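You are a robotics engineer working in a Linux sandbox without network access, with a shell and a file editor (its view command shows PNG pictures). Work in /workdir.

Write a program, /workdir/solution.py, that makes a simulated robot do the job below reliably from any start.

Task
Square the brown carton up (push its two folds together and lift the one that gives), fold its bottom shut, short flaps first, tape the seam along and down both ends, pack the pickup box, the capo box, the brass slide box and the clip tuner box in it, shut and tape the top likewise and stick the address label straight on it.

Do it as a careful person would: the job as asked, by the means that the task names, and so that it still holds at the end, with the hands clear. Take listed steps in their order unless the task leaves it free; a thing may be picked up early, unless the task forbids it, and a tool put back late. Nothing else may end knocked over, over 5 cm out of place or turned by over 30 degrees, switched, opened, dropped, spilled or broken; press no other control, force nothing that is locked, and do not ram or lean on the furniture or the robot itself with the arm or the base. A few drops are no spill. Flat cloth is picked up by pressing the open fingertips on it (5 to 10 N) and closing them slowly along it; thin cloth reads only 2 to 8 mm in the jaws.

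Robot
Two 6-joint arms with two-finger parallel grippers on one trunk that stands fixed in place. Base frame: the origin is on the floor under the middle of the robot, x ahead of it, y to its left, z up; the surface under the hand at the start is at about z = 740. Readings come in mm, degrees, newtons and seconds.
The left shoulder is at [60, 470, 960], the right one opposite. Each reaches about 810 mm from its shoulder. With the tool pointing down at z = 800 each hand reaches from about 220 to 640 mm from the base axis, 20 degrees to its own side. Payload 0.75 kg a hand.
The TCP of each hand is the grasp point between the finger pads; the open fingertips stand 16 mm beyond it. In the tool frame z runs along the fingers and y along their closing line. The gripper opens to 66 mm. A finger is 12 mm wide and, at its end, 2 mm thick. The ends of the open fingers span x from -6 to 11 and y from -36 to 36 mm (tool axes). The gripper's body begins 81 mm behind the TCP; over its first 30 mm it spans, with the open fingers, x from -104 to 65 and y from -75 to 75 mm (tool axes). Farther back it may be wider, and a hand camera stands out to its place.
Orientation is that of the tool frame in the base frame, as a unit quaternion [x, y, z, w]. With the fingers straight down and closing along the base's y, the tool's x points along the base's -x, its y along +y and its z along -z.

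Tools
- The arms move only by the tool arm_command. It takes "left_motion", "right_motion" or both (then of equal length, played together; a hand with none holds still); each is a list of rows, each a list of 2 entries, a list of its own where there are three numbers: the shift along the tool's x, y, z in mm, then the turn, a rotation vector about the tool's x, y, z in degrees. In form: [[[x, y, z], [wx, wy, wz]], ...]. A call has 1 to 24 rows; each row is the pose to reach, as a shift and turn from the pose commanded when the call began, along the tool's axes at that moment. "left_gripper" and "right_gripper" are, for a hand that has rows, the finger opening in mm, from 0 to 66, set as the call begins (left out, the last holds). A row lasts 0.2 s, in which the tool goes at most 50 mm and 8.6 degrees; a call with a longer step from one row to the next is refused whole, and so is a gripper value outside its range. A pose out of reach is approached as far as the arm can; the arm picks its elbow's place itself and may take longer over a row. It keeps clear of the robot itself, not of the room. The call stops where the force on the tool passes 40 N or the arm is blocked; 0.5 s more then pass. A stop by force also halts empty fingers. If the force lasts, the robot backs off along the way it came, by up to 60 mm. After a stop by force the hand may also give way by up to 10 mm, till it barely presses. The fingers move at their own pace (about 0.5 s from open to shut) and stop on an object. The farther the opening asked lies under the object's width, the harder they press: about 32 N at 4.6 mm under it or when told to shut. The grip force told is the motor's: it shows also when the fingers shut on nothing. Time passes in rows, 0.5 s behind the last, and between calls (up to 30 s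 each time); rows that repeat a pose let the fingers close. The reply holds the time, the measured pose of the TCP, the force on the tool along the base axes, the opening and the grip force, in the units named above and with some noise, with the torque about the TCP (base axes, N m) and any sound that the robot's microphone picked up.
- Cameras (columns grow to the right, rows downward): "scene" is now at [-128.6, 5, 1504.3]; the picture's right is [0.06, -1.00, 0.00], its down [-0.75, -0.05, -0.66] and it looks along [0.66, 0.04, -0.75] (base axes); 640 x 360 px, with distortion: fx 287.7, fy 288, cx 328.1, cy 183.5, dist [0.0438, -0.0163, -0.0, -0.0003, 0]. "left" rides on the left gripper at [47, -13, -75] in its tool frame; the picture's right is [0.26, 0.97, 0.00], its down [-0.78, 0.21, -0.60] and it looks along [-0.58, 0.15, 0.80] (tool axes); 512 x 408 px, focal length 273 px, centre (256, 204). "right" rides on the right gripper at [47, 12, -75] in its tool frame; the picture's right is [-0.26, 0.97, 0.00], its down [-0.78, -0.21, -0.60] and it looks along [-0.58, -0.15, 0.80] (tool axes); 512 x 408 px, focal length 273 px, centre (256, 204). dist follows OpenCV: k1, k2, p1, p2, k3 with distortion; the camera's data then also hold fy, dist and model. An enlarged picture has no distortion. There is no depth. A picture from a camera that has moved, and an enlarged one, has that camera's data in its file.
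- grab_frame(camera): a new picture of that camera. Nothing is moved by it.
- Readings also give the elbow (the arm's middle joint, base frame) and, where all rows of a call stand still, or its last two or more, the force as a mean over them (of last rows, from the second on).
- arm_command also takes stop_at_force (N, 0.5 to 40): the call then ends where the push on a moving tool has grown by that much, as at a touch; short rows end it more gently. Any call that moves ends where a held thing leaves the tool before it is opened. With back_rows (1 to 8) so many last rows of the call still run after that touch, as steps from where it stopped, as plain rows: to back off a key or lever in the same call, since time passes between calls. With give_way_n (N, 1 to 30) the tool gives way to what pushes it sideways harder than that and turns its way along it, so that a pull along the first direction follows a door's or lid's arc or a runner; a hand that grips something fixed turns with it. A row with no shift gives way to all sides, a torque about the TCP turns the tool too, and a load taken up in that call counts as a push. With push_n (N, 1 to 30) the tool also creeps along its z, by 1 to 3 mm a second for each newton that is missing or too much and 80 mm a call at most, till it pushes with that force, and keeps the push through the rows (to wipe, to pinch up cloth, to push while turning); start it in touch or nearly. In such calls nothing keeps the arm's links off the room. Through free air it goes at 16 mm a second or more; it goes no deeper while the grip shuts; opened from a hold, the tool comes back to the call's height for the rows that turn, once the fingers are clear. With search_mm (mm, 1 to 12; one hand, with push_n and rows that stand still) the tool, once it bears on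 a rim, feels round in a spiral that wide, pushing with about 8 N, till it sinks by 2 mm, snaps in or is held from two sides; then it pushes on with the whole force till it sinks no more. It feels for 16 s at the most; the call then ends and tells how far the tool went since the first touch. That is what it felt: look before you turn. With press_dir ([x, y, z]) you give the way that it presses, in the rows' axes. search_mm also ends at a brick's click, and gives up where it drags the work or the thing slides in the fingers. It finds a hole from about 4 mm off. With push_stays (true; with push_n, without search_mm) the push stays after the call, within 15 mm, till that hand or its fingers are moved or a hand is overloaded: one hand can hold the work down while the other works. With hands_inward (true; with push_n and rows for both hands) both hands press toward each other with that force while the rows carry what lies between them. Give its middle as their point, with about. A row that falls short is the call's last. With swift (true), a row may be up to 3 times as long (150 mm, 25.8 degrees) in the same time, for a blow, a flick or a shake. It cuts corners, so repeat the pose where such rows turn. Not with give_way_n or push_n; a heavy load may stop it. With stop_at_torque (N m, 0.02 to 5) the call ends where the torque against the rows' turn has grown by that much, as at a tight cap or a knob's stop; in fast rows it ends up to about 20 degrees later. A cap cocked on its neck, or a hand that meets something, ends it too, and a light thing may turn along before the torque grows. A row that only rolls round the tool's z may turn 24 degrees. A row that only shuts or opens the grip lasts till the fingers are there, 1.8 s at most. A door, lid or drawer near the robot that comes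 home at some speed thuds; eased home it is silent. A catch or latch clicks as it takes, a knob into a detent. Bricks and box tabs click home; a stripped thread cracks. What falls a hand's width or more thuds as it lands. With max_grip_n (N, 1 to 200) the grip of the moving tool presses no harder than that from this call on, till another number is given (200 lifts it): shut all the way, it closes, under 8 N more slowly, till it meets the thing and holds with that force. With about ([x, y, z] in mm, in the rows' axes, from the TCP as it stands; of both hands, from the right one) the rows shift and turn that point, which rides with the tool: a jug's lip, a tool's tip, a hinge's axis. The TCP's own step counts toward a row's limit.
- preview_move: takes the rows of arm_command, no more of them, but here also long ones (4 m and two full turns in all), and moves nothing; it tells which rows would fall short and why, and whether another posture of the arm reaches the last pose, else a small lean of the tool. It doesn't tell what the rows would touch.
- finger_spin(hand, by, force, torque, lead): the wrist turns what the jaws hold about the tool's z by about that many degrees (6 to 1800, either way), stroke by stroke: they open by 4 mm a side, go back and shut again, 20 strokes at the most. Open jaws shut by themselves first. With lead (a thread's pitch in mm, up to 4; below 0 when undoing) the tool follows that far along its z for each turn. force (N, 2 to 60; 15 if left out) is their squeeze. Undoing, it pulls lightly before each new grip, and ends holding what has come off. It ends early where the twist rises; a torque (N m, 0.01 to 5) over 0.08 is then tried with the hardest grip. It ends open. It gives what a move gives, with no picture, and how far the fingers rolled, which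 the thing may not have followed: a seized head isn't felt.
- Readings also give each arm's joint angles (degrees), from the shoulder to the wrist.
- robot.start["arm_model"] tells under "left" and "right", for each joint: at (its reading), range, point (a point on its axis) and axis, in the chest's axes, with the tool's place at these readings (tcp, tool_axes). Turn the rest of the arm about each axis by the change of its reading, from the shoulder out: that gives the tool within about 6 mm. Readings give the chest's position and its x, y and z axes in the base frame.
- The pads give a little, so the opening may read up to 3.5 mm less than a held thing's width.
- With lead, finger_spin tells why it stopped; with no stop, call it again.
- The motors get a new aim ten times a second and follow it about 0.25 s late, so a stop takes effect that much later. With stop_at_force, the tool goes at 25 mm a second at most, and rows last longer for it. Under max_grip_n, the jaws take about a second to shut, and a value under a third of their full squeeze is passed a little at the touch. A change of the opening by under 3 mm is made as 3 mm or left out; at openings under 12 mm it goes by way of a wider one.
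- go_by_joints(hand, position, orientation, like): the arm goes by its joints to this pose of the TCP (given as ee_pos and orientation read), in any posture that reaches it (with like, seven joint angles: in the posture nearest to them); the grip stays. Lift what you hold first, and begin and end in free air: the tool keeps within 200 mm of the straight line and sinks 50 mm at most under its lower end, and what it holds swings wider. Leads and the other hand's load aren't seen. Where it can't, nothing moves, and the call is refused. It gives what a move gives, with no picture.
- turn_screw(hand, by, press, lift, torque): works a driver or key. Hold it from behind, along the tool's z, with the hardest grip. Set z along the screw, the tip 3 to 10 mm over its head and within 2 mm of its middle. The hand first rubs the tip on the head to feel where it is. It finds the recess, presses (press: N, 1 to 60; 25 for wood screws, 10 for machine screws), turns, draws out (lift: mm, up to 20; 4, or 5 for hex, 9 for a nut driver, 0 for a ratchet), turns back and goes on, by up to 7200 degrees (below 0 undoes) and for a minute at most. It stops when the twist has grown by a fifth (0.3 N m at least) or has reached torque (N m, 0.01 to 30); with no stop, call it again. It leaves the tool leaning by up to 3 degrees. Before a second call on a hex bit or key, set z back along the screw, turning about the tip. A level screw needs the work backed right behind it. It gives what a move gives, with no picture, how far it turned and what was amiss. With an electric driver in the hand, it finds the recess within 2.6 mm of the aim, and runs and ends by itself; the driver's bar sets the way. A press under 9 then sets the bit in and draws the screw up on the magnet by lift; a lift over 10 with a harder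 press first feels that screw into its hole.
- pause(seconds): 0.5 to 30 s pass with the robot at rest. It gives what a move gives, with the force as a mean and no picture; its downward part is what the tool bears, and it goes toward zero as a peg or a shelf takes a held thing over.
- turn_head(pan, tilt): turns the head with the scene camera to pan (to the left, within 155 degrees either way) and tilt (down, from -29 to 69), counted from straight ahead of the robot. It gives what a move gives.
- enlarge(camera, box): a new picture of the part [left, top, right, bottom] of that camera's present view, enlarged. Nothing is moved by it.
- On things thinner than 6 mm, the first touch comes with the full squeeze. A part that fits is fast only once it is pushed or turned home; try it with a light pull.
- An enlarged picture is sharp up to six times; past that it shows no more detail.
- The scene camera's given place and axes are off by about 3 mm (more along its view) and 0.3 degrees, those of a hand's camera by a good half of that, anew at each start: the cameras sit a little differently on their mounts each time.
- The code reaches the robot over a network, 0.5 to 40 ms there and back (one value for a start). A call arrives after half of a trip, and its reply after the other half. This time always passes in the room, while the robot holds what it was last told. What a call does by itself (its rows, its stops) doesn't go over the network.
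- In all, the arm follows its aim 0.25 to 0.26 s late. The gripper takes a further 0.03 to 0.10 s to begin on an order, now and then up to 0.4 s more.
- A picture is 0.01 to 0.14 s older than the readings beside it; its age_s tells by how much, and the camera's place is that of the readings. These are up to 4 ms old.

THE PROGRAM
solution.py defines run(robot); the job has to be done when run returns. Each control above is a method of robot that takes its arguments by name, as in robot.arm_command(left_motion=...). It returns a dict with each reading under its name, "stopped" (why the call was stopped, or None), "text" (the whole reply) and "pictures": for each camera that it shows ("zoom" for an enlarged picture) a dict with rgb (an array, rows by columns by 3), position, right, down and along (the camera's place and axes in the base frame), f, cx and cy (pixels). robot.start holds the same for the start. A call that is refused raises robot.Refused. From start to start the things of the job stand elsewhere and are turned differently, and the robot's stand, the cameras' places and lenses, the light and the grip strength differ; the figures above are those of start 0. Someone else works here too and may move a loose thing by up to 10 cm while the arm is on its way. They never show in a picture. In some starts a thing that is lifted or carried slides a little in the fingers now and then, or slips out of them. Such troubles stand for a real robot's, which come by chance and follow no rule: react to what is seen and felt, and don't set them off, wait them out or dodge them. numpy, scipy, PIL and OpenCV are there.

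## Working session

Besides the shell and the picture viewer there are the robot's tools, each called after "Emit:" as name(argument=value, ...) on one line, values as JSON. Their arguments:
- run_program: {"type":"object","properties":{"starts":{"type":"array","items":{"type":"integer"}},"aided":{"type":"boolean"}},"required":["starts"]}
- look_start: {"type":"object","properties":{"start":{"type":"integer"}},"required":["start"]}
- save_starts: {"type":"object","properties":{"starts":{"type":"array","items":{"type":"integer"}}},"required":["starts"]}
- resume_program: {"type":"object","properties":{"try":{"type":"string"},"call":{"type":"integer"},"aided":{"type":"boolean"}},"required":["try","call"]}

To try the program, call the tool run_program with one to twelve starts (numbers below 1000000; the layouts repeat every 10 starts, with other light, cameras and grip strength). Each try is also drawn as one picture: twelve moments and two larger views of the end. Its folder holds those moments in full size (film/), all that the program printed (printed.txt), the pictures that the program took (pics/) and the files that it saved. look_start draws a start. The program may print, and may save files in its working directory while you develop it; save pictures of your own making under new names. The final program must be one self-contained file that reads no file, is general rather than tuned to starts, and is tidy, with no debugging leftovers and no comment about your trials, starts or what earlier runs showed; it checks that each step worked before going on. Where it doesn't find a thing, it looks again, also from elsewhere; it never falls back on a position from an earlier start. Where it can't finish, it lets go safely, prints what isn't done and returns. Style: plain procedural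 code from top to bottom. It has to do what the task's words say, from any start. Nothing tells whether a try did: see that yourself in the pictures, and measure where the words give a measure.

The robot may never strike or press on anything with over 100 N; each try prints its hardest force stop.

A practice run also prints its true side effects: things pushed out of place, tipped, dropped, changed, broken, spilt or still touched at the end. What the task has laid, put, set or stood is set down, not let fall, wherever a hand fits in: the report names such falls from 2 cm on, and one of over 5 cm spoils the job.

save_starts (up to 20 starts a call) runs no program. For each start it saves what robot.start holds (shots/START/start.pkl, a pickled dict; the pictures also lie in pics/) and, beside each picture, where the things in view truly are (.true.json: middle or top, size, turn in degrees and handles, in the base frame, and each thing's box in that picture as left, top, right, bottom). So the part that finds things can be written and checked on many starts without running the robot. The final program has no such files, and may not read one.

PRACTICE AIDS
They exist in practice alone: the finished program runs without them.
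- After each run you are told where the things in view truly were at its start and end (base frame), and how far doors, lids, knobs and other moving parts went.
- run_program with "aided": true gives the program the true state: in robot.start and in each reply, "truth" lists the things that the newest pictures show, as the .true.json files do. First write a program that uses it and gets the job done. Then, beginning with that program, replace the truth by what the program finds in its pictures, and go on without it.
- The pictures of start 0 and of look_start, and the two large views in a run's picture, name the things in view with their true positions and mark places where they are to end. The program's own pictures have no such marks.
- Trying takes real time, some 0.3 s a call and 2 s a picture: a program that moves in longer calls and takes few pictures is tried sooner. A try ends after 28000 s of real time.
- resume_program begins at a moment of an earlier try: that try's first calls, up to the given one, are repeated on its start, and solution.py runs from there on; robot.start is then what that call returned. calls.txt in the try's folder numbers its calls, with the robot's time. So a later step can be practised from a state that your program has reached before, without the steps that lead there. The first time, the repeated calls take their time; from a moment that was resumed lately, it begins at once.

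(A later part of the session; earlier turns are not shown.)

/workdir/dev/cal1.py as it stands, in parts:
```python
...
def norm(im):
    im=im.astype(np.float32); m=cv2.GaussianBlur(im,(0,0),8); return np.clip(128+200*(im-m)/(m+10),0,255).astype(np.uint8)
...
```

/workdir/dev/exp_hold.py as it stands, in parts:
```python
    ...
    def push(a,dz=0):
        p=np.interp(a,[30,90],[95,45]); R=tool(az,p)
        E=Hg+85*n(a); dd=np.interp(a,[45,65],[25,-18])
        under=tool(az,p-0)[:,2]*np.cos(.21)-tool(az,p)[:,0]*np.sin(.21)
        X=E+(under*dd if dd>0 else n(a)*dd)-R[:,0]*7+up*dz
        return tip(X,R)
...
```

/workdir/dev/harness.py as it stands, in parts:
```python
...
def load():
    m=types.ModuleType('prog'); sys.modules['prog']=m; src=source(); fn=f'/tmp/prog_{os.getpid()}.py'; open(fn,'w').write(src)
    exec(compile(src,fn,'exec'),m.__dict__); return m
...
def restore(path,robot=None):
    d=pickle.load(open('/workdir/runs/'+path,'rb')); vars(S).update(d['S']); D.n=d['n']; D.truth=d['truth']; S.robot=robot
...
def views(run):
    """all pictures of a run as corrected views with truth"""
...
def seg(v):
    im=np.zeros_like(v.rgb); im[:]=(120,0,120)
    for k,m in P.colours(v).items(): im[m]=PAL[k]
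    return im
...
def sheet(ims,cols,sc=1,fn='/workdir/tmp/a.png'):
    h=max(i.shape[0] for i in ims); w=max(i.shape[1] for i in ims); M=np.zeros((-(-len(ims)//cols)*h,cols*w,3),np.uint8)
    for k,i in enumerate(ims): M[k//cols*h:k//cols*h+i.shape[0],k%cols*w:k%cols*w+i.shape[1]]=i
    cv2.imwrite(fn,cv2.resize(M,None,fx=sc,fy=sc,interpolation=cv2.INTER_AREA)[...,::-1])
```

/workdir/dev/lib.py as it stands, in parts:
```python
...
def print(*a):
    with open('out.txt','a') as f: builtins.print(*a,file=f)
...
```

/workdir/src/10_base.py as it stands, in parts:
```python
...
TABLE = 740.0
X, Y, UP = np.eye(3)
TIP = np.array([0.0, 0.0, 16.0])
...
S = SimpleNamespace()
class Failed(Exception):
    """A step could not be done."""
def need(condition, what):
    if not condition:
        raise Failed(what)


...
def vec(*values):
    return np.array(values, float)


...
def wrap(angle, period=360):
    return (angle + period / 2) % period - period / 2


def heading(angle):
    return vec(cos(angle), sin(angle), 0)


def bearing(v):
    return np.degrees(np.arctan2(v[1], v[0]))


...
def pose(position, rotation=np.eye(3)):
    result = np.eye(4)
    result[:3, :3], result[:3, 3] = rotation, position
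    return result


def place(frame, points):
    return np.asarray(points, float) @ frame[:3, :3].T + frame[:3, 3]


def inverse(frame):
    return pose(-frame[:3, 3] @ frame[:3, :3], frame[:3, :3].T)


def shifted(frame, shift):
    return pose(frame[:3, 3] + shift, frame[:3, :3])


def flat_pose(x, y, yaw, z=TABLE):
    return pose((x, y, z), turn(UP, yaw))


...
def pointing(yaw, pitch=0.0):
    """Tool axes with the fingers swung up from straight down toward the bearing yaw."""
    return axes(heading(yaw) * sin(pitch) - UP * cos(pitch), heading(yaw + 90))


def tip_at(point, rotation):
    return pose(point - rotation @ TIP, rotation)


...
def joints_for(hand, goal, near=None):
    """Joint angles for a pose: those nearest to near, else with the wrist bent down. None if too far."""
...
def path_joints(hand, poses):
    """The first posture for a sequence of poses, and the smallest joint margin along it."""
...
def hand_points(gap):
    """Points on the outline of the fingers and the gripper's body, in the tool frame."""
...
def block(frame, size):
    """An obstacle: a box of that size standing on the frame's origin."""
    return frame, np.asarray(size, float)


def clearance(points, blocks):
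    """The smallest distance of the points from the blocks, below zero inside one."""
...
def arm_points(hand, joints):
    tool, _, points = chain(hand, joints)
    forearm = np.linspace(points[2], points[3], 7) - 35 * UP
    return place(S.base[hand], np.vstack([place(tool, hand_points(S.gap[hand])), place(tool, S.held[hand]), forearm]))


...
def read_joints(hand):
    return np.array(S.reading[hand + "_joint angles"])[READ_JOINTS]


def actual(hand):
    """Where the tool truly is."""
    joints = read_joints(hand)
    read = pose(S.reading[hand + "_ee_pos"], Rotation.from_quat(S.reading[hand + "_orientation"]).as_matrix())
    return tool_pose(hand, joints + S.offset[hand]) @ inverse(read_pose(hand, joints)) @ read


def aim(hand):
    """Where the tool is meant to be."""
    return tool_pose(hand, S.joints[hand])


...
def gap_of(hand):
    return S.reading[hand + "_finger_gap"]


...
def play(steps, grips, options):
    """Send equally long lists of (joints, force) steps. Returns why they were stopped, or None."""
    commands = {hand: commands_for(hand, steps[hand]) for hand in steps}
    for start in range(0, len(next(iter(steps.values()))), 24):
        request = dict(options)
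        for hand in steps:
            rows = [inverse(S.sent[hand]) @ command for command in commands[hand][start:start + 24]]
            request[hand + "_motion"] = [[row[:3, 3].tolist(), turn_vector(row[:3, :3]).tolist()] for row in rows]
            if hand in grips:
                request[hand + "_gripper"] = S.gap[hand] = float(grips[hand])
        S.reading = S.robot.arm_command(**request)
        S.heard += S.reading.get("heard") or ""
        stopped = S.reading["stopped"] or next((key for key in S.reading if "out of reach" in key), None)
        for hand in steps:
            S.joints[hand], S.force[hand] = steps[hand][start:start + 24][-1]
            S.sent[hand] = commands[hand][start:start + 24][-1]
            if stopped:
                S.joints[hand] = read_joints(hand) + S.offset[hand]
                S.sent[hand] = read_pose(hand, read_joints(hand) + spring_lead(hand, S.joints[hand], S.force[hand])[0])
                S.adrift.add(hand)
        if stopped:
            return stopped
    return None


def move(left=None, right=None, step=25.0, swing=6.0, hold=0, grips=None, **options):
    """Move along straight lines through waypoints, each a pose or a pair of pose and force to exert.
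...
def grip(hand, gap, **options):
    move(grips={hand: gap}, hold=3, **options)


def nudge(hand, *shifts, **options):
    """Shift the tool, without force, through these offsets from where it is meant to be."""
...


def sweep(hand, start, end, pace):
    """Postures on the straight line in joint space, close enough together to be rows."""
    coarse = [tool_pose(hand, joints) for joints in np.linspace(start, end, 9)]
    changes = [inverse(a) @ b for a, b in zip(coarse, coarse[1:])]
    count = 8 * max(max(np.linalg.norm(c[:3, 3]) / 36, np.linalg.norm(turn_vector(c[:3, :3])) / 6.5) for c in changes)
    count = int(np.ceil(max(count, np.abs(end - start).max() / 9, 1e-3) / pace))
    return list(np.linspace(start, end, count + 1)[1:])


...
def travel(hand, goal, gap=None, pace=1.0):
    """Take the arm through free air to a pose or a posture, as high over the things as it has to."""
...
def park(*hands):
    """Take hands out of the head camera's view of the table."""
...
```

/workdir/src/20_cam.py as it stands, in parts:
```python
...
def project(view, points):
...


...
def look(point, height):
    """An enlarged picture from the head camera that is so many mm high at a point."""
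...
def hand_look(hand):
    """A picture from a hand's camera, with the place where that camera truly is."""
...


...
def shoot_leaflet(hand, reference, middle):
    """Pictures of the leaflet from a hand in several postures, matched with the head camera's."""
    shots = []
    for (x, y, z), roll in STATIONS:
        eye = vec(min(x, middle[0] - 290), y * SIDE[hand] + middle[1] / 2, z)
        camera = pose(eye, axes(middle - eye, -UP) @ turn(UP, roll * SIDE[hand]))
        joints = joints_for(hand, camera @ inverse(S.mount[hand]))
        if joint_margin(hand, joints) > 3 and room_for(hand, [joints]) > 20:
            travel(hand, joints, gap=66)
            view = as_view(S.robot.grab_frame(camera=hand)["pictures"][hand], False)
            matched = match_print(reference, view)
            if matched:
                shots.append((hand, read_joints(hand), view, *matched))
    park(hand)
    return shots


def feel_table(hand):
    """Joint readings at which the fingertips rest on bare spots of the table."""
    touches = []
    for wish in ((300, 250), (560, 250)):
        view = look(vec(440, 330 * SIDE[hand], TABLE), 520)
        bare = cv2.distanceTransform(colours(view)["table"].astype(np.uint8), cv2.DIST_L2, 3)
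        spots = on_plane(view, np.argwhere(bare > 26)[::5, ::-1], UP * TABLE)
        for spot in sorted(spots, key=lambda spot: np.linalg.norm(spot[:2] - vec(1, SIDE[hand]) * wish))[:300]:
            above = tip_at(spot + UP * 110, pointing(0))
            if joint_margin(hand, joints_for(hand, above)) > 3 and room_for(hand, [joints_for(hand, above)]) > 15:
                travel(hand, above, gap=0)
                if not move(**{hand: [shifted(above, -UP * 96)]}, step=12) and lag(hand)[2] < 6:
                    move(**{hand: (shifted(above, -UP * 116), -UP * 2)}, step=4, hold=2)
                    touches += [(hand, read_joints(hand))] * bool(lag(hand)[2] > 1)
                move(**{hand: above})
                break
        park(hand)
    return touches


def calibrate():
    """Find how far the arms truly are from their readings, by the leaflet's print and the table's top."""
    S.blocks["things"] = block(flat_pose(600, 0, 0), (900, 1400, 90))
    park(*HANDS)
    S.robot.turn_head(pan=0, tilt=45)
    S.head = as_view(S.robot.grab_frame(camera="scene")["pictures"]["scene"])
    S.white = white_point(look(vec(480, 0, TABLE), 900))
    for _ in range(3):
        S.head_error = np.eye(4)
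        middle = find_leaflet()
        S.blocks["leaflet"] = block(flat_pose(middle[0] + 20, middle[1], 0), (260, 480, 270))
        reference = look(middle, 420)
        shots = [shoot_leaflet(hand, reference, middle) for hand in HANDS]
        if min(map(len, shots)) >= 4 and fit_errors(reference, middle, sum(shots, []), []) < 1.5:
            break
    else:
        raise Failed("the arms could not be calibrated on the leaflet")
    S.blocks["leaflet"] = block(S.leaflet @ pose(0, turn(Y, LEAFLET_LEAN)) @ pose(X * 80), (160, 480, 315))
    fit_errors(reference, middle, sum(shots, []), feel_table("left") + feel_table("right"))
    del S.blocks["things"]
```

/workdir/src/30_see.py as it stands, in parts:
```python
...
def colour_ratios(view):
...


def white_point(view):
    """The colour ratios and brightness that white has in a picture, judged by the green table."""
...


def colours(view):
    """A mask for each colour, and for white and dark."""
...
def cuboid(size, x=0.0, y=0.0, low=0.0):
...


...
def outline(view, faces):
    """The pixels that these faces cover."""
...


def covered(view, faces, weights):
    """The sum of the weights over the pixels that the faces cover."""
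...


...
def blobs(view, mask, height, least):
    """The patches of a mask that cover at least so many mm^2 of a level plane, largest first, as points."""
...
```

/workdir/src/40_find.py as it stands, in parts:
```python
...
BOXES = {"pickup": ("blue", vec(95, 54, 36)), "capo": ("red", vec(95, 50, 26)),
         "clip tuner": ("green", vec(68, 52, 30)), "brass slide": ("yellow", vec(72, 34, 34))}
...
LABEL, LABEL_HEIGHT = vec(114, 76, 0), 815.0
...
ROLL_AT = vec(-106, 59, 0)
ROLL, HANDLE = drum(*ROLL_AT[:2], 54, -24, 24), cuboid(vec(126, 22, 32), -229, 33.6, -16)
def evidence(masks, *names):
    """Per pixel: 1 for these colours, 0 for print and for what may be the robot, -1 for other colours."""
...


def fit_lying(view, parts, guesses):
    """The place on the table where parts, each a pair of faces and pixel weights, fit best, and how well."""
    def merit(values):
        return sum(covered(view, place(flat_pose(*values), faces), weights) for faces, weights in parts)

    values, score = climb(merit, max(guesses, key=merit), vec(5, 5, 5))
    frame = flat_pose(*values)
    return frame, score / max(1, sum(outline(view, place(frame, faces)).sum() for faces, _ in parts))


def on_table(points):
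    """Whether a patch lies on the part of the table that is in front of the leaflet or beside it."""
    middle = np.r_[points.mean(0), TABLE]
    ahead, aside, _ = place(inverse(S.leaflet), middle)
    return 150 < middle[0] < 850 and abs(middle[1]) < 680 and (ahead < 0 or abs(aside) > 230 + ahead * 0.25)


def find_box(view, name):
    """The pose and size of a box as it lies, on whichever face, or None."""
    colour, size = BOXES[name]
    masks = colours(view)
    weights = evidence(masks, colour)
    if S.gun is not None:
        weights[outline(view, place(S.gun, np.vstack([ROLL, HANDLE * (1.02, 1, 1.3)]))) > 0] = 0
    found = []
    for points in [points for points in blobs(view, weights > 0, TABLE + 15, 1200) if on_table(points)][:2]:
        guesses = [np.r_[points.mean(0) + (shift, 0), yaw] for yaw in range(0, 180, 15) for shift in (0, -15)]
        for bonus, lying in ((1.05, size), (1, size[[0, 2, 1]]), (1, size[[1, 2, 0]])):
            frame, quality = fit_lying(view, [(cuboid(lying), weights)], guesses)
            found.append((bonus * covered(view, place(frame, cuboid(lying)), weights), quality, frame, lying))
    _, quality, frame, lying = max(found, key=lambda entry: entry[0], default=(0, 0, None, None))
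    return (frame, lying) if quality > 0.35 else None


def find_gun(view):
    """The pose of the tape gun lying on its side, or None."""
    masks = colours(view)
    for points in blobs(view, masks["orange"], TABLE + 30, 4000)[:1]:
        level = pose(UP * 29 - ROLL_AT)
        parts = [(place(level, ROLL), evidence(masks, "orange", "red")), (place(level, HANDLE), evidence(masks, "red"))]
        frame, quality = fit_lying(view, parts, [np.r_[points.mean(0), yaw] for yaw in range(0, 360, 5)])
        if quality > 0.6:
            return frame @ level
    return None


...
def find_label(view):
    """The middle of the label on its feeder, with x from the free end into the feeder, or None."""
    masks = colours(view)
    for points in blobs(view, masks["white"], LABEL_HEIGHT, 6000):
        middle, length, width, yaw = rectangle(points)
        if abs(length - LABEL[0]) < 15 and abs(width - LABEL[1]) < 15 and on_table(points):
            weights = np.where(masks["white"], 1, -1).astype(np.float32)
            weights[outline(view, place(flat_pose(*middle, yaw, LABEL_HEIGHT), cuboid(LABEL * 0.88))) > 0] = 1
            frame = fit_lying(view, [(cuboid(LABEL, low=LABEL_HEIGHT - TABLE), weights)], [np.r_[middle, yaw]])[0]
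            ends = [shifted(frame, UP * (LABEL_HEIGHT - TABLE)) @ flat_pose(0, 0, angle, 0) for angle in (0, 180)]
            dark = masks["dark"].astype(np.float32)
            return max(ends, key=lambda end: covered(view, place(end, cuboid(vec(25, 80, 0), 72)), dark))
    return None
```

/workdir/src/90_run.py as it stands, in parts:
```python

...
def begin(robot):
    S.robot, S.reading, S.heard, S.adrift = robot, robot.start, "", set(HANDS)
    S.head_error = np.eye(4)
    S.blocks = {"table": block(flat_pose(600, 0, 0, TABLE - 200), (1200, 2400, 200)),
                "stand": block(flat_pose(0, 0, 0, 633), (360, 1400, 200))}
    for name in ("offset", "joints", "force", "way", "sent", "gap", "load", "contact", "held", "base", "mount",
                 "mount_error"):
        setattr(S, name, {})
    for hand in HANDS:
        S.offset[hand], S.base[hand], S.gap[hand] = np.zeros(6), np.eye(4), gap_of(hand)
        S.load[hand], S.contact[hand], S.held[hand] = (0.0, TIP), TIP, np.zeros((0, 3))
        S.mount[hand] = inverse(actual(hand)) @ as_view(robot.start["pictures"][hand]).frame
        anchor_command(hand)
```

```bash
cd /workdir && cat > dev/wsel.py <<'E'
import sys; sys.path.insert(0,'/workdir/dev')
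from harness import *
from prog import *
from builtins import print
restore('063_start100/ck_cal.pkl')
for h in HANDS: S.offset[h]=np.zeros(6); S.base[h]=np.eye(4)
S.gap['right']=22
GRIP=pose((-188,33.6,0),pointing(180,-42))
def gunp(p,d,ln):
    x=-(UP*cos(ln)+d*sin(ln)); z=np.cross(UP,d); return pose(p,np.column_stack([x,np.cross(z,x),z]))@GRIP
def path(C,yaw,top,ln=60):
    u=heading(yaw); c=vec(*C,top)
    return [gunp(c+u*x+UP*z,-u,l) for x,z,l in ((165,-50,-10),(135,-50,-10),(135,0,-5),(123,12,30),(60,12,40),(0,12,50),(-123,12,ln),(-140,-25,ln),(-135,-65,ln),(-135,-65,35),(-175,-65,35))]
for yaw in (-30,-40,-50,-60):
  print('yaw',yaw)
  for x in (390,410,430,450,470):
    s=''
    for y in (0,-30,-60,-90):
        r=[]
        for top in (928,841):
            Pp=path((x,y),yaw,top); q,m=path_joints('right',Pp); c=999
            if m>-90:
                for T in Pp: q=joints_for('right',T,q); c=min(c,clearance(arm_points('right',q),[S.blocks['stand']]))
            r+=[m,c]
        s+='  y%4d m%4.0f%4.0f c%4.0f'%(y,r[0],r[2],r[3])
    print(x,s)
E
python3 dev/wsel.py
```

```text
yaw -30
390   y   0 m  24  17 c  17  y -30 m  31  17 c  17  y -60 m  29  14 c  17  y -90 m  27  12 c  17
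410   y   0 m  20  18 c  17  y -30 m  27  17 c  17  y -60 m  29  14 c  17  y -90 m  27  12 c  17
430   y   0 m -99  18 c  17  y -30 m  14  17 c  17  y -60 m  21  14 c  17  y -90 m  26  12 c  17
450   y   0 m -99  14 c  17  y -30 m -99  17 c  17  y -60 m   3  15 c  17  y -90 m  12  12 c  17
470   y   0 m -99 -99 c 999  y -30 m -99   3 c  17  y -60 m -99  14 c  17  y -90 m -99  13 c  17
yaw -40
390   y   0 m -99 -99 c 999  y -30 m -99   7 c  17  y -60 m  22  15 c  17  y -90 m  29  21 c  17
410   y   0 m -99 -99 c 999  y -30 m   5   7 c  17  y -60 m  23  16 c  17  y -90 m  30  19 c  17
430   y   0 m -99 -99 c 999  y -30 m   7   8 c  17  y -60 m  23  16 c  17  y -90 m  30  18 c  17
450   y   0 m -99 -99 c 999  y -30 m   8   8 c  17  y -60 m  23  16 c  17  y -90 m  30  18 c  17
470   y   0 m -99 -99 c 999  y -30 m   8   8 c  17  y -60 m  23  16 c  17  y -90 m  30  18 c  17
yaw -50
390   y   0 m -99 -99 c 999  y -30 m -99 -99 c 999  y -60 m -99 -99 c 999  y -90 m -99   5 c  17
410   y   0 m -99 -99 c 999  y -30 m -99 -99 c 999  y -60 m -99 -99 c 999  y -90 m -99   5 c  17
430   y   0 m -99 -99 c 999  y -30 m -99 -99 c 999  y -60 m -99 -99 c 999  y -90 m -99   5 c  17
450   y   0 m -99 -99 c 999  y -30 m -99 -99 c 999  y -60 m -99 -99 c 999  y -90 m -99   5 c  17
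470   y   0 m -99 -99 c 999  y -30 m -99 -99 c 999  y -60 m -99 -99 c 999  y -90 m -99   5 c  24
yaw -60
390   y   0 m -99 -99 c 999  y -30 m -99 -99 c 999  y -60 m -99 -99 c 999  y -90 m -99 -99 c 999
410   y   0 m -99 -99 c 999  y -30 m -99 -99 c 999  y -60 m -99 -99 c 999  y -90 m -99 -99 c 999
430   y   0 m -99 -99 c 999  y -30 m -99 -99 c 999  y -60 m -99 -99 c 999  y -90 m -99 -99 c 999
450   y   0 m -99 -99 c 999  y -30 m -99 -99 c 999  y -60 m -99 -99 c 999  y -90 m -99 -99 c 999
470   y   0 m -99 -99 c 999  y -30 m -99 -99 c 999  y -60 m -99 -99 c 999  y -90 m -99 -99 c 999
```

```bash
cd /workdir && python3 - <<'E'
s=open('src/10_base.py').read()
s=s.replace('''            if stopped:
                S.joints[hand] = read_joints''','''            if stopped or "push_n" in options:
                S.joints[hand] = read_joints''')
s=s.replace('''def sweep(hand, start, end, pace):''','''def push(hand, direction, force, goal=None, **options):
    """Let the tool feel its way in a direction till it pushes with that force, and keep it up on the way to goal."""
    return move(**{hand: goal or aim(hand)}, push_n=force, press_dir=(direction @ S.sent[hand][:3, :3]).tolist(),
                **options)


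def sweep(hand, start, end, pace):''')
open('src/10_base.py','w').write(s)
s=open('src/20_cam.py').read()
a=s.index("                if not move(**{hand: [shifted(above, -UP * 96)]}"); b=s.index("                break\n        park(hand)")
s=s[:a]+'''                if not nudge(hand, -UP * 92, step=12):
                    push(hand, -UP, 3, hold=12)
                    touches += [(hand, read_joints(hand))] * bool(abs(place(actual(hand), TIP)[2] - TABLE) < 14)
                move(**{hand: above})
'''+s[b:]
s=s.replace('''    S.white = white_point(look(vec(480, 0, TABLE), 900))
''','''    S.white = white_point(look(vec(480, 0, TABLE), 900))
''')
open('src/20_cam.py','w').write(s)

s=open('src/40_find.py').read()
s=s.replace('''    return frame, score / max(1, sum(outline(view, place(frame, faces)).sum() for faces, _ in parts))
''','''    seen = sum(covered(view, place(frame, faces), np.maximum(np.abs(weights), 0.2)) for faces, weights in parts)
    return frame, score / max(seen, 1)
''')
s=s.replace("return (frame, lying) if quality > 0.35 else None","return (frame, lying) if quality > 0.55 else None")
s=s.replace("TABLE + 15, 1200)","TABLE + 15, 700)")
a=s.index("            ends = [shifted(frame")
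s=s[:a]+'''            feeder = cuboid(vec(120, 118, 75), 26)
            body = (~(masks["table"] | masks["white"])).astype(np.float32) - masks["table"]
            frame = max((frame, frame @ flat_pose(0, 0, 180, 0)), key=lambda end: covered(view, place(end, feeder), body))
            return shifted(frame, UP * (LABEL_HEIGHT - TABLE))
    return None

'''
s=s.replace("abs(width - LABEL[1]) < 15 and on_table(points):","abs(width - LABEL[1]) < 15 and on_table(points, 40):")
s=s.replace("def on_table(points):","def on_table(points, margin=0):").replace("(ahead < 0 or abs(aside) > 230 + ahead * 0.25)","(ahead < -margin or abs(aside) > 230 + ahead * 0.25)")
open('src/40_find.py','w').write(s)
E
python3 dev/evalsee.py | cut -c1-200
```

```text
100 gun[ 2.2 -1.5 -0.5] pick[ 1.2 -0.1  1.1] capo[ 1.3 -2.4 -0.6] clip[ 2.4 -1.5 -0.9] bras[ 1.3 -1.5 -0.2] labe[ 1.2 -0.3  0.7] cart[ 1.1 -2.2  0.5] 0.6
MISSING clip tuner
101 gun[ 2.7 -0.4 -0.8] pick[ 1.8  2.  -0.1] capo[ 1.3 -1.2 -0.6] bras[2.9 1.3 3.7] labe[ 1.8  2.1 -0.1] 0.5
MISSING clip tuner
102 gun[-2.8 -6.7 -0.7] pick[ 0.6 -5.1 -0.7] capo[-0.5 -6.7 -0. ] bras[ 0.7 -5.2 -3.2] labe[-0.7 -5.7 -0.1] cart[-0.6 -6.8  0.9] 0.5
103 gun[-2.9 -1.5 -0.2] pick[-6.5  0.1  0.2] capo[-3.  -3.1  0.1] clip[-3.  -1.7 -0.3] bras[-5.8 -0.   0.2] labe[-7.   0.2  0.6] cart[-5.5 -2.   1. ] 0.6
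104 gun[ 3.5 -4.7  0.4] pick[-0.5 -3.   0.8] capo[ 3.4 -4.  -1.6] clip[ 2.6 -3.8 -1. ] bras[ 0.8 -3.7  1.4] labe[-0.5 -2.8  1. ] cart[-2.  -4.4  1.3] 0.6
105 gun[ 3.4 -2.4 -0.4] pick[ 2.6 -0.2  0.5] capo[ 2.9 -3.8 -0.4] clip[ 3.2 -2.2  0.3] bras[ 3.7 -0.8  0.5] labe[ 2.2 -0.3 -0.1] cart[ 1.5 -2.7  1. ] 0.6
MISSING clip tuner
106 pick[2.2 1.  0.4] capo[ 3.4 -1.6 -0.1] bras[2.5 0.2 1.3] labe[ 0.3  0.6 -0.6] cart[ 0.9 -0.6  1.3] 0.5
107 gun[ 0.3 -7.2 -0.2] pick[ 2.3 -5.3  0.7] capo[ 1.2 -8.1 -1.3] clip[ 0.8 -5.9 -1.7] bras[ 2.8 -6.6  0.2] labe[ 1.6 -6.1 -0.8] cart[ 1.1 -7.1  0.5] 0.6
MISSING clip tuner
108 gun[2.5 2.3 0.7] pick[ 3.  -0.9  0.1] capo[ 3.3 -2.3 -0.8] bras[ 3.5 -0.9 -0.6] labe[ 2.6 -1.6 -0.3] cart[-0.4 -2.2  1.5] 0.6
109 pick[-7.7  0.7  0.6] capo[-4.9  0.4  0.7] clip[-4.1 -0.9 -1.6] bras[-7.  -0.8  0.7] labe[-7.5  0.3  0.7] cart[-6.4 -1.2  1.2] 0.5
```

```bash
cd /workdir && python3 - <<'E'
import sys; sys.path.insert(0,'/workdir/dev')
from harness import *
from prog import *
from builtins import print
ims=[]
for s in (101,102,106,108):
    restore(f'063_start{s}/ck_cal.pkl'); V=[v for v in views(f'063_start{s}') if v.tag=='survey']; v=V[3]
    ims+=[v.rgb[150:,150:450],seg(v)[150:,150:450]]
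    r=colour_ratios(v)-S.white; t=v.truth['clip tuner box']; m=outline(v,place(flat_pose(*t['centre'][:2],t['yaw']),cuboid(vec(60,44,28))))>0
    h=np.degrees(np.arctan2(r[m][:,1],r[m][:,0])); st=np.hypot(r[m][:,0],r[m][:,1]); print(s,np.percentile(h,[10,50,90]),np.percentile(st*100,[10,30,50,70,90]), np.percentile(np.hypot(r[...,0],r[...,1])[colours(v)['table']]*100,[1,50,99]))
sheet(ims,4)
E
```

```text
101 [-151.4 -143.8  103.4] [ 3.4 13.9 30.7 44.7 48.3] [18.1 25.1 30.3]
102 [-148.6 -145.2 -143.6] [23.6 39.5 47.9 51.4 57.1] [18.  25.2 30.7]
106 [-148.4 -145.6 -143.5] [18.6 37.3 47.8 51.9 79.6] [18.4 25.4 32. ]
108 [-148.5 -145.1  111. ] [ 4.7 22.9 41.9 48.5 50.5] [18.6 25.6 30. ]
```

View /workdir/tmp/a.png

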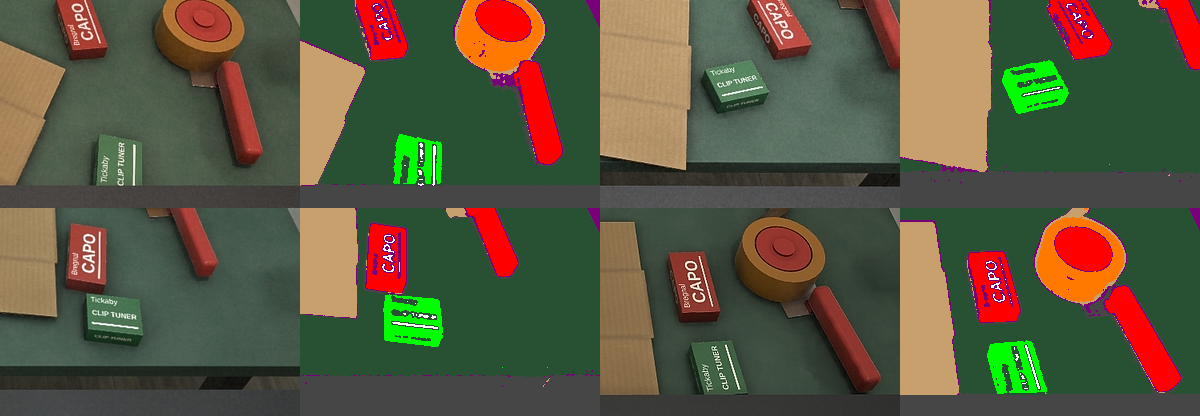

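```bash
cd /workdir && python3 - <<'E'
s=open('src/40_find.py').read()
a=s.index("def find_box"); b=s.index("def find_gun")
s=s[:a]+'''def find_box(view, name, floor=TABLE):
    """The pose and size of a box as it lies, on whichever face, or None."""
    colour, size = BOXES[name]
    weights = evidence(colours(view), colour)
    if S.gun is not None:
        weights[outline(view, place(S.gun, np.vstack([ROLL, HANDLE * (1.02, 1, 1.3)]))) > 0] = 0
    found = []
    for points in [points for points in blobs(view, weights > 0, floor + 15, 700) if on_table(points)][:2]:
        hull = cv2.convexHull(points)[:, 0]
        weights[cv2.erode(outline(view, [np.c_[hull, np.full(len(hull), floor + 15)]]), np.ones((5, 5))) > 0] = 1
        guesses = [np.r_[points.mean(0) + (shift, 0), yaw] for yaw in range(0, 180, 15) for shift in (0, -15)]
        for bonus, lying in ((1.05, size), (1, size[[0, 2, 1]]), (1, size[[1, 2, 0]])):
            faces = cuboid(lying, low=floor - TABLE)
            frame, quality = fit_lying(view, [(faces, weights)], guesses)
            found.append((bonus * covered(view, place(frame, faces), weights), quality, frame, lying))
    _, quality, frame, lying = max(found, key=lambda entry: entry[0], default=(0, 0, None, None))
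    return block(shifted(frame, UP * (floor - TABLE)), lying) if quality > 0.6 else None


'''+s[b:]
s+='''
def seek(finder, near=None, height=520):
    """What the finder sees: near a point first, then anywhere on the table, at last from the hands."""
    for point in [near] * (near is not None) + [vec(440, y, TABLE) for y in (0, -360, 360)]:
        found = finder(look(point, height if point is near else 520))
        if found is not None:
            return found
    for hand in [hand for hand in HANDS if hand not in S.busy]:
        for y in (380, 150):
            travel(hand, pose((330, y * SIDE[hand], 1050), pointing(-SIDE[hand] * 30, 10)), gap=66)
            found = finder(hand_look(hand))
            park(hand)
            if found is not None:
                return found
    return None


def note_gun(frame):
    S.gun = frame
    S.blocks["roll"] = block(frame @ pose(ROLL_AT - UP * 29), (104, 104, 54))
    S.blocks["handle"] = block(frame @ pose((-231, 33.6, -29)), (130, 22, 46))
    S.blocks["roller"] = block(frame @ pose((-25, 15, -29)), (80, 60, 56))


def survey():
    """Find the tape gun, the label and the boxes that are not packed yet."""
    park(*HANDS)
    views = [look(vec(440, y, TABLE), 520) for y in (-360, 360)]

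    def locate(name, finder, views):
        found = next((found for found in map(finder, views) if found is not None), None)
        found = seek(finder) if found is None else found
        need(found is not None, f"the {name} was not found")
        return found

    note_gun(locate("tape gun", find_gun, views))
    S.label = locate("label", find_label, views[::-1])
    S.blocks["feeder"] = block(S.label @ pose((24, 0, TABLE - LABEL_HEIGHT)), (124, 118, 75))
    for name in S.unpacked:
        S.blocks[name] = locate(name + " box", lambda view: find_box(view, name), views)
'''
open('src/40_find.py','w').write(s)

open('src/50_boxes.py','w').write('''

# ---------------------------------------------------------------- moving the boxes

def corners_of(item):
    frame, size = item
    return place(frame, cuboid(size)[-2:].reshape(-1, 3))


def rim_of(item):
    """Points along a block's upper and lower edges."""
    corners = corners_of(item).reshape(2, 4, 3)
    return np.linspace(corners, np.roll(corners, 1, axis=1), 4, endpoint=False).reshape(-1, 3)


def box_grips(size):
    """Tool poses, in a box's frame, that grip it across its width; the plainest come first."""
    return [flat_pose(0, 0, end, 0) @ tip_at(vec(share * size[0], 0, max(size[2] - 22, 13)), pointing(0, pitch))
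            for pitch in (0, 12, 24, 36) for share in (0, 0.14, -0.14, 0.28, -0.28) for end in (0, 180)]


def can_lower(hand, tool, height, gap, blocks, room=2):
    """Whether the hand, that far open, can come straight down to the pose from that height."""
    points = np.vstack([place(shifted(tool, UP * z), hand_points(gap)) for z in range(0, height + 1, 20)])
    return path_joints(hand, [shifted(tool, UP * height), tool])[1] > 3 and clearance(points, blocks) > room


def plan_carry(name, goals):
    """A hand, its grip on the box, and the first of the goals (pose, height to come from) that it can take it to."""
    frame, size = S.blocks[name]
    others = [item for key, item in S.blocks.items() if key != name]
    picks = [(hand, held) for held in box_grips(size) for hand in HANDS
             if can_lower(hand, frame @ held, 60, size[1] + 10, others)]
    for goal, height in goals:
        for hand, held in picks:
            if can_lower(hand, goal @ held, height, size[1] + 8, others):
                return hand, held, goal, height
    return None


def pick_box(name, hand, held):
    """Look at the box from above, grip it and lift it. False if it is no longer there or was missed."""
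    frame, size = S.blocks.pop(name)
    S.blocks[name] = block(frame, size)
    travel(hand, shifted(frame @ held, UP * 60), gap=66)
    for height in (60, 30):
        move(**{hand: shifted(frame @ held, UP * height)}, step=15)
        seen = find_box(hand_look(hand), name)
        if seen is None or np.any(seen[1] != size):
            return False
        yaw = wrap(bearing(seen[0][:, 0]) - bearing(frame[:, 0]), 180)
        if np.linalg.norm(seen[0][:3, 3] - frame[:3, 3]) > 10 or abs(yaw) > 10:
            return False
        frame = flat_pose(*seen[0][:2, 3], bearing(frame[:, 0]) + yaw)
    stopped = move(**{hand: [shifted(frame @ held, UP * 28), frame @ held]}, step=8, grips={hand: min(size[1] + 12, 66)})
    if not stopped and lag(hand)[2] < 5:
        grip(hand, 0)
    if abs(gap_of(hand) - size[1] + 1) > 5:
        grip(hand, 66)
        nudge(hand, UP * 60, step=15)
        return False
    S.held[hand], S.load[hand] = place(inverse(held), rim_of(block(np.eye(4), size))), (1.0, TIP)
    del S.blocks[name]
    nudge(hand, UP * 60, step=15)
    return True


def empty_hand(hand):
    S.held[hand], S.load[hand], S.contact[hand] = np.zeros((0, 3)), (0.0, TIP), TIP


def carry_box(name, hand, held, goal, height):
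    """Take a box to the goal and set it down there. False if it has to be looked for again."""
    size = S.blocks[name][1]
    if not pick_box(name, hand, held):
        return False
    travel(hand, shifted(goal @ held, UP * height), pace=0.7)
    kept = abs(gap_of(hand) - size[1] + 1) < 5
    if kept:
        move(**{hand: shifted(goal @ held, UP * 12)}, step=15)
        move(**{hand: shifted(goal @ held, -UP)}, step=5)
        grip(hand, min(size[1] + 10, 66))
        S.blocks[name] = block(goal, size)
    empty_hand(hand)
    move(**{hand: shifted(goal @ held, UP * height)})
    return kept


def free_spots(name, zones):
    """Places on the bare table, outside the zones, where a box could wait; the nearest come first."""
    frame, size = S.blocks[name]
    view = look(vec(440, np.sign(frame[1, 3]) * 360, TABLE), 620)
    masks = colours(view)
    bare = cv2.dilate(masks["table"].astype(np.uint8), np.ones((3, 3))) | outline(view, place(frame, cuboid(size + 8)))
    others = [item for key, item in S.blocks.items() if key not in (name, "table")]
    spots = [vec(x, y * np.sign(frame[1, 3]), TABLE) for x in range(260, 660, 20) for y in range(120, 620, 20)]
    for spot in sorted(spots, key=lambda spot: np.linalg.norm(spot - frame[:3, 3])):
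        for yaw in (0, 90, 45, 135):
            goal = flat_pose(*spot[:2], yaw)
            points = rim_of(block(goal, size + (10, 30, 0)))
            pixels = project(view, points[points[:, 2] < TABLE + 1]).astype(int)
            if ((pixels >= 0) & (pixels < bare.shape[::-1])).all() and bare[pixels[:, 1], pixels[:, 0]].all() \\
                    and clearance(points, others) > 8 and clearance(rim_of(block(goal, size)), zones) > 8:
                yield goal, 60


def clear_zones(zones):
    """Set the boxes that lie in these blocks aside."""
    for _ in range(12):
        in_the_way = [name for name in S.unpacked if clearance(rim_of(S.blocks[name]), zones) < 0]
        if not in_the_way:
            return
        for name in in_the_way:
            plan = plan_carry(name, free_spots(name, zones))
            if plan:
                carry_box(name, *plan)
                break
        else:
            break
        survey()
    raise Failed("no room could be made for the carton")
''')
s=open('src/90_run.py').read()
s=s.replace("    S.head_error = np.eye(4)\n","    S.head_error, S.gun, S.busy, S.unpacked = np.eye(4), None, set(), list(BOXES)\n")
s=s.replace('''        S.load[hand], S.contact[hand], S.held[hand] = (0.0, TIP), TIP, np.zeros((0, 3))
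''','''        empty_hand(hand)
''')
open('src/90_run.py','w').write(s)
s=open('src/50_boxes.py').read()
s=s.replace('''    frame, size = S.blocks.pop(name)
    S.blocks[name] = block(frame, size)
''','''    frame, size = S.blocks[name]
''')
open('src/50_boxes.py','w').write(s)
E
python3 dev/evalsee.py | cut -c1-200 | grep -v "^10[03457]"
```

```text
101 gun[ 2.7 -0.4 -0.8] pick[ 1.8  2.  -0.1] capo[ 1.5 -1.2 -0.8] clip[ 0.5  1.3 -0.1] bras[3.1 0.6 3. ] labe[ 1.8  2.1 -0.1] 0.5
102 gun[-2.8 -6.7 -0.7] pick[ 0.7 -5.1 -0.8] capo[-0.6 -6.7 -0.1] clip[-1.7 -6.2  0.1] bras[ 0.7 -5.2 -3.2] labe[-0.7 -5.7 -0.1] cart[-0.6 -6.8  0.9] 0.5
106 pick[2.2 1.  0.4] capo[ 3.2 -1.9 -0.1] clip[ 0.8  0.1 -1.3] bras[2.5 0.2 1.3] labe[ 0.3  0.6 -0.6] cart[ 0.9 -0.6  1.3] 0.4
108 gun[2.5 2.3 0.7] pick[ 3. -1.  0.] capo[ 3.3 -2.3 -0.8] clip[ 1.2  0.3 -2.5] bras[ 3.1 -1.2 -1.1] labe[ 2.6 -1.6 -0.3] cart[-0.4 -2.2  1.5] 0.5
109 pick[-7.7  0.7  0.6] capo[-5.   0.5  0.8] clip[-4.4 -0.8 -2. ] bras[-7.  -0.8  0.7] labe[-7.5  0.3  0.7] cart[-6.4 -1.2  1.2] 0.4
```

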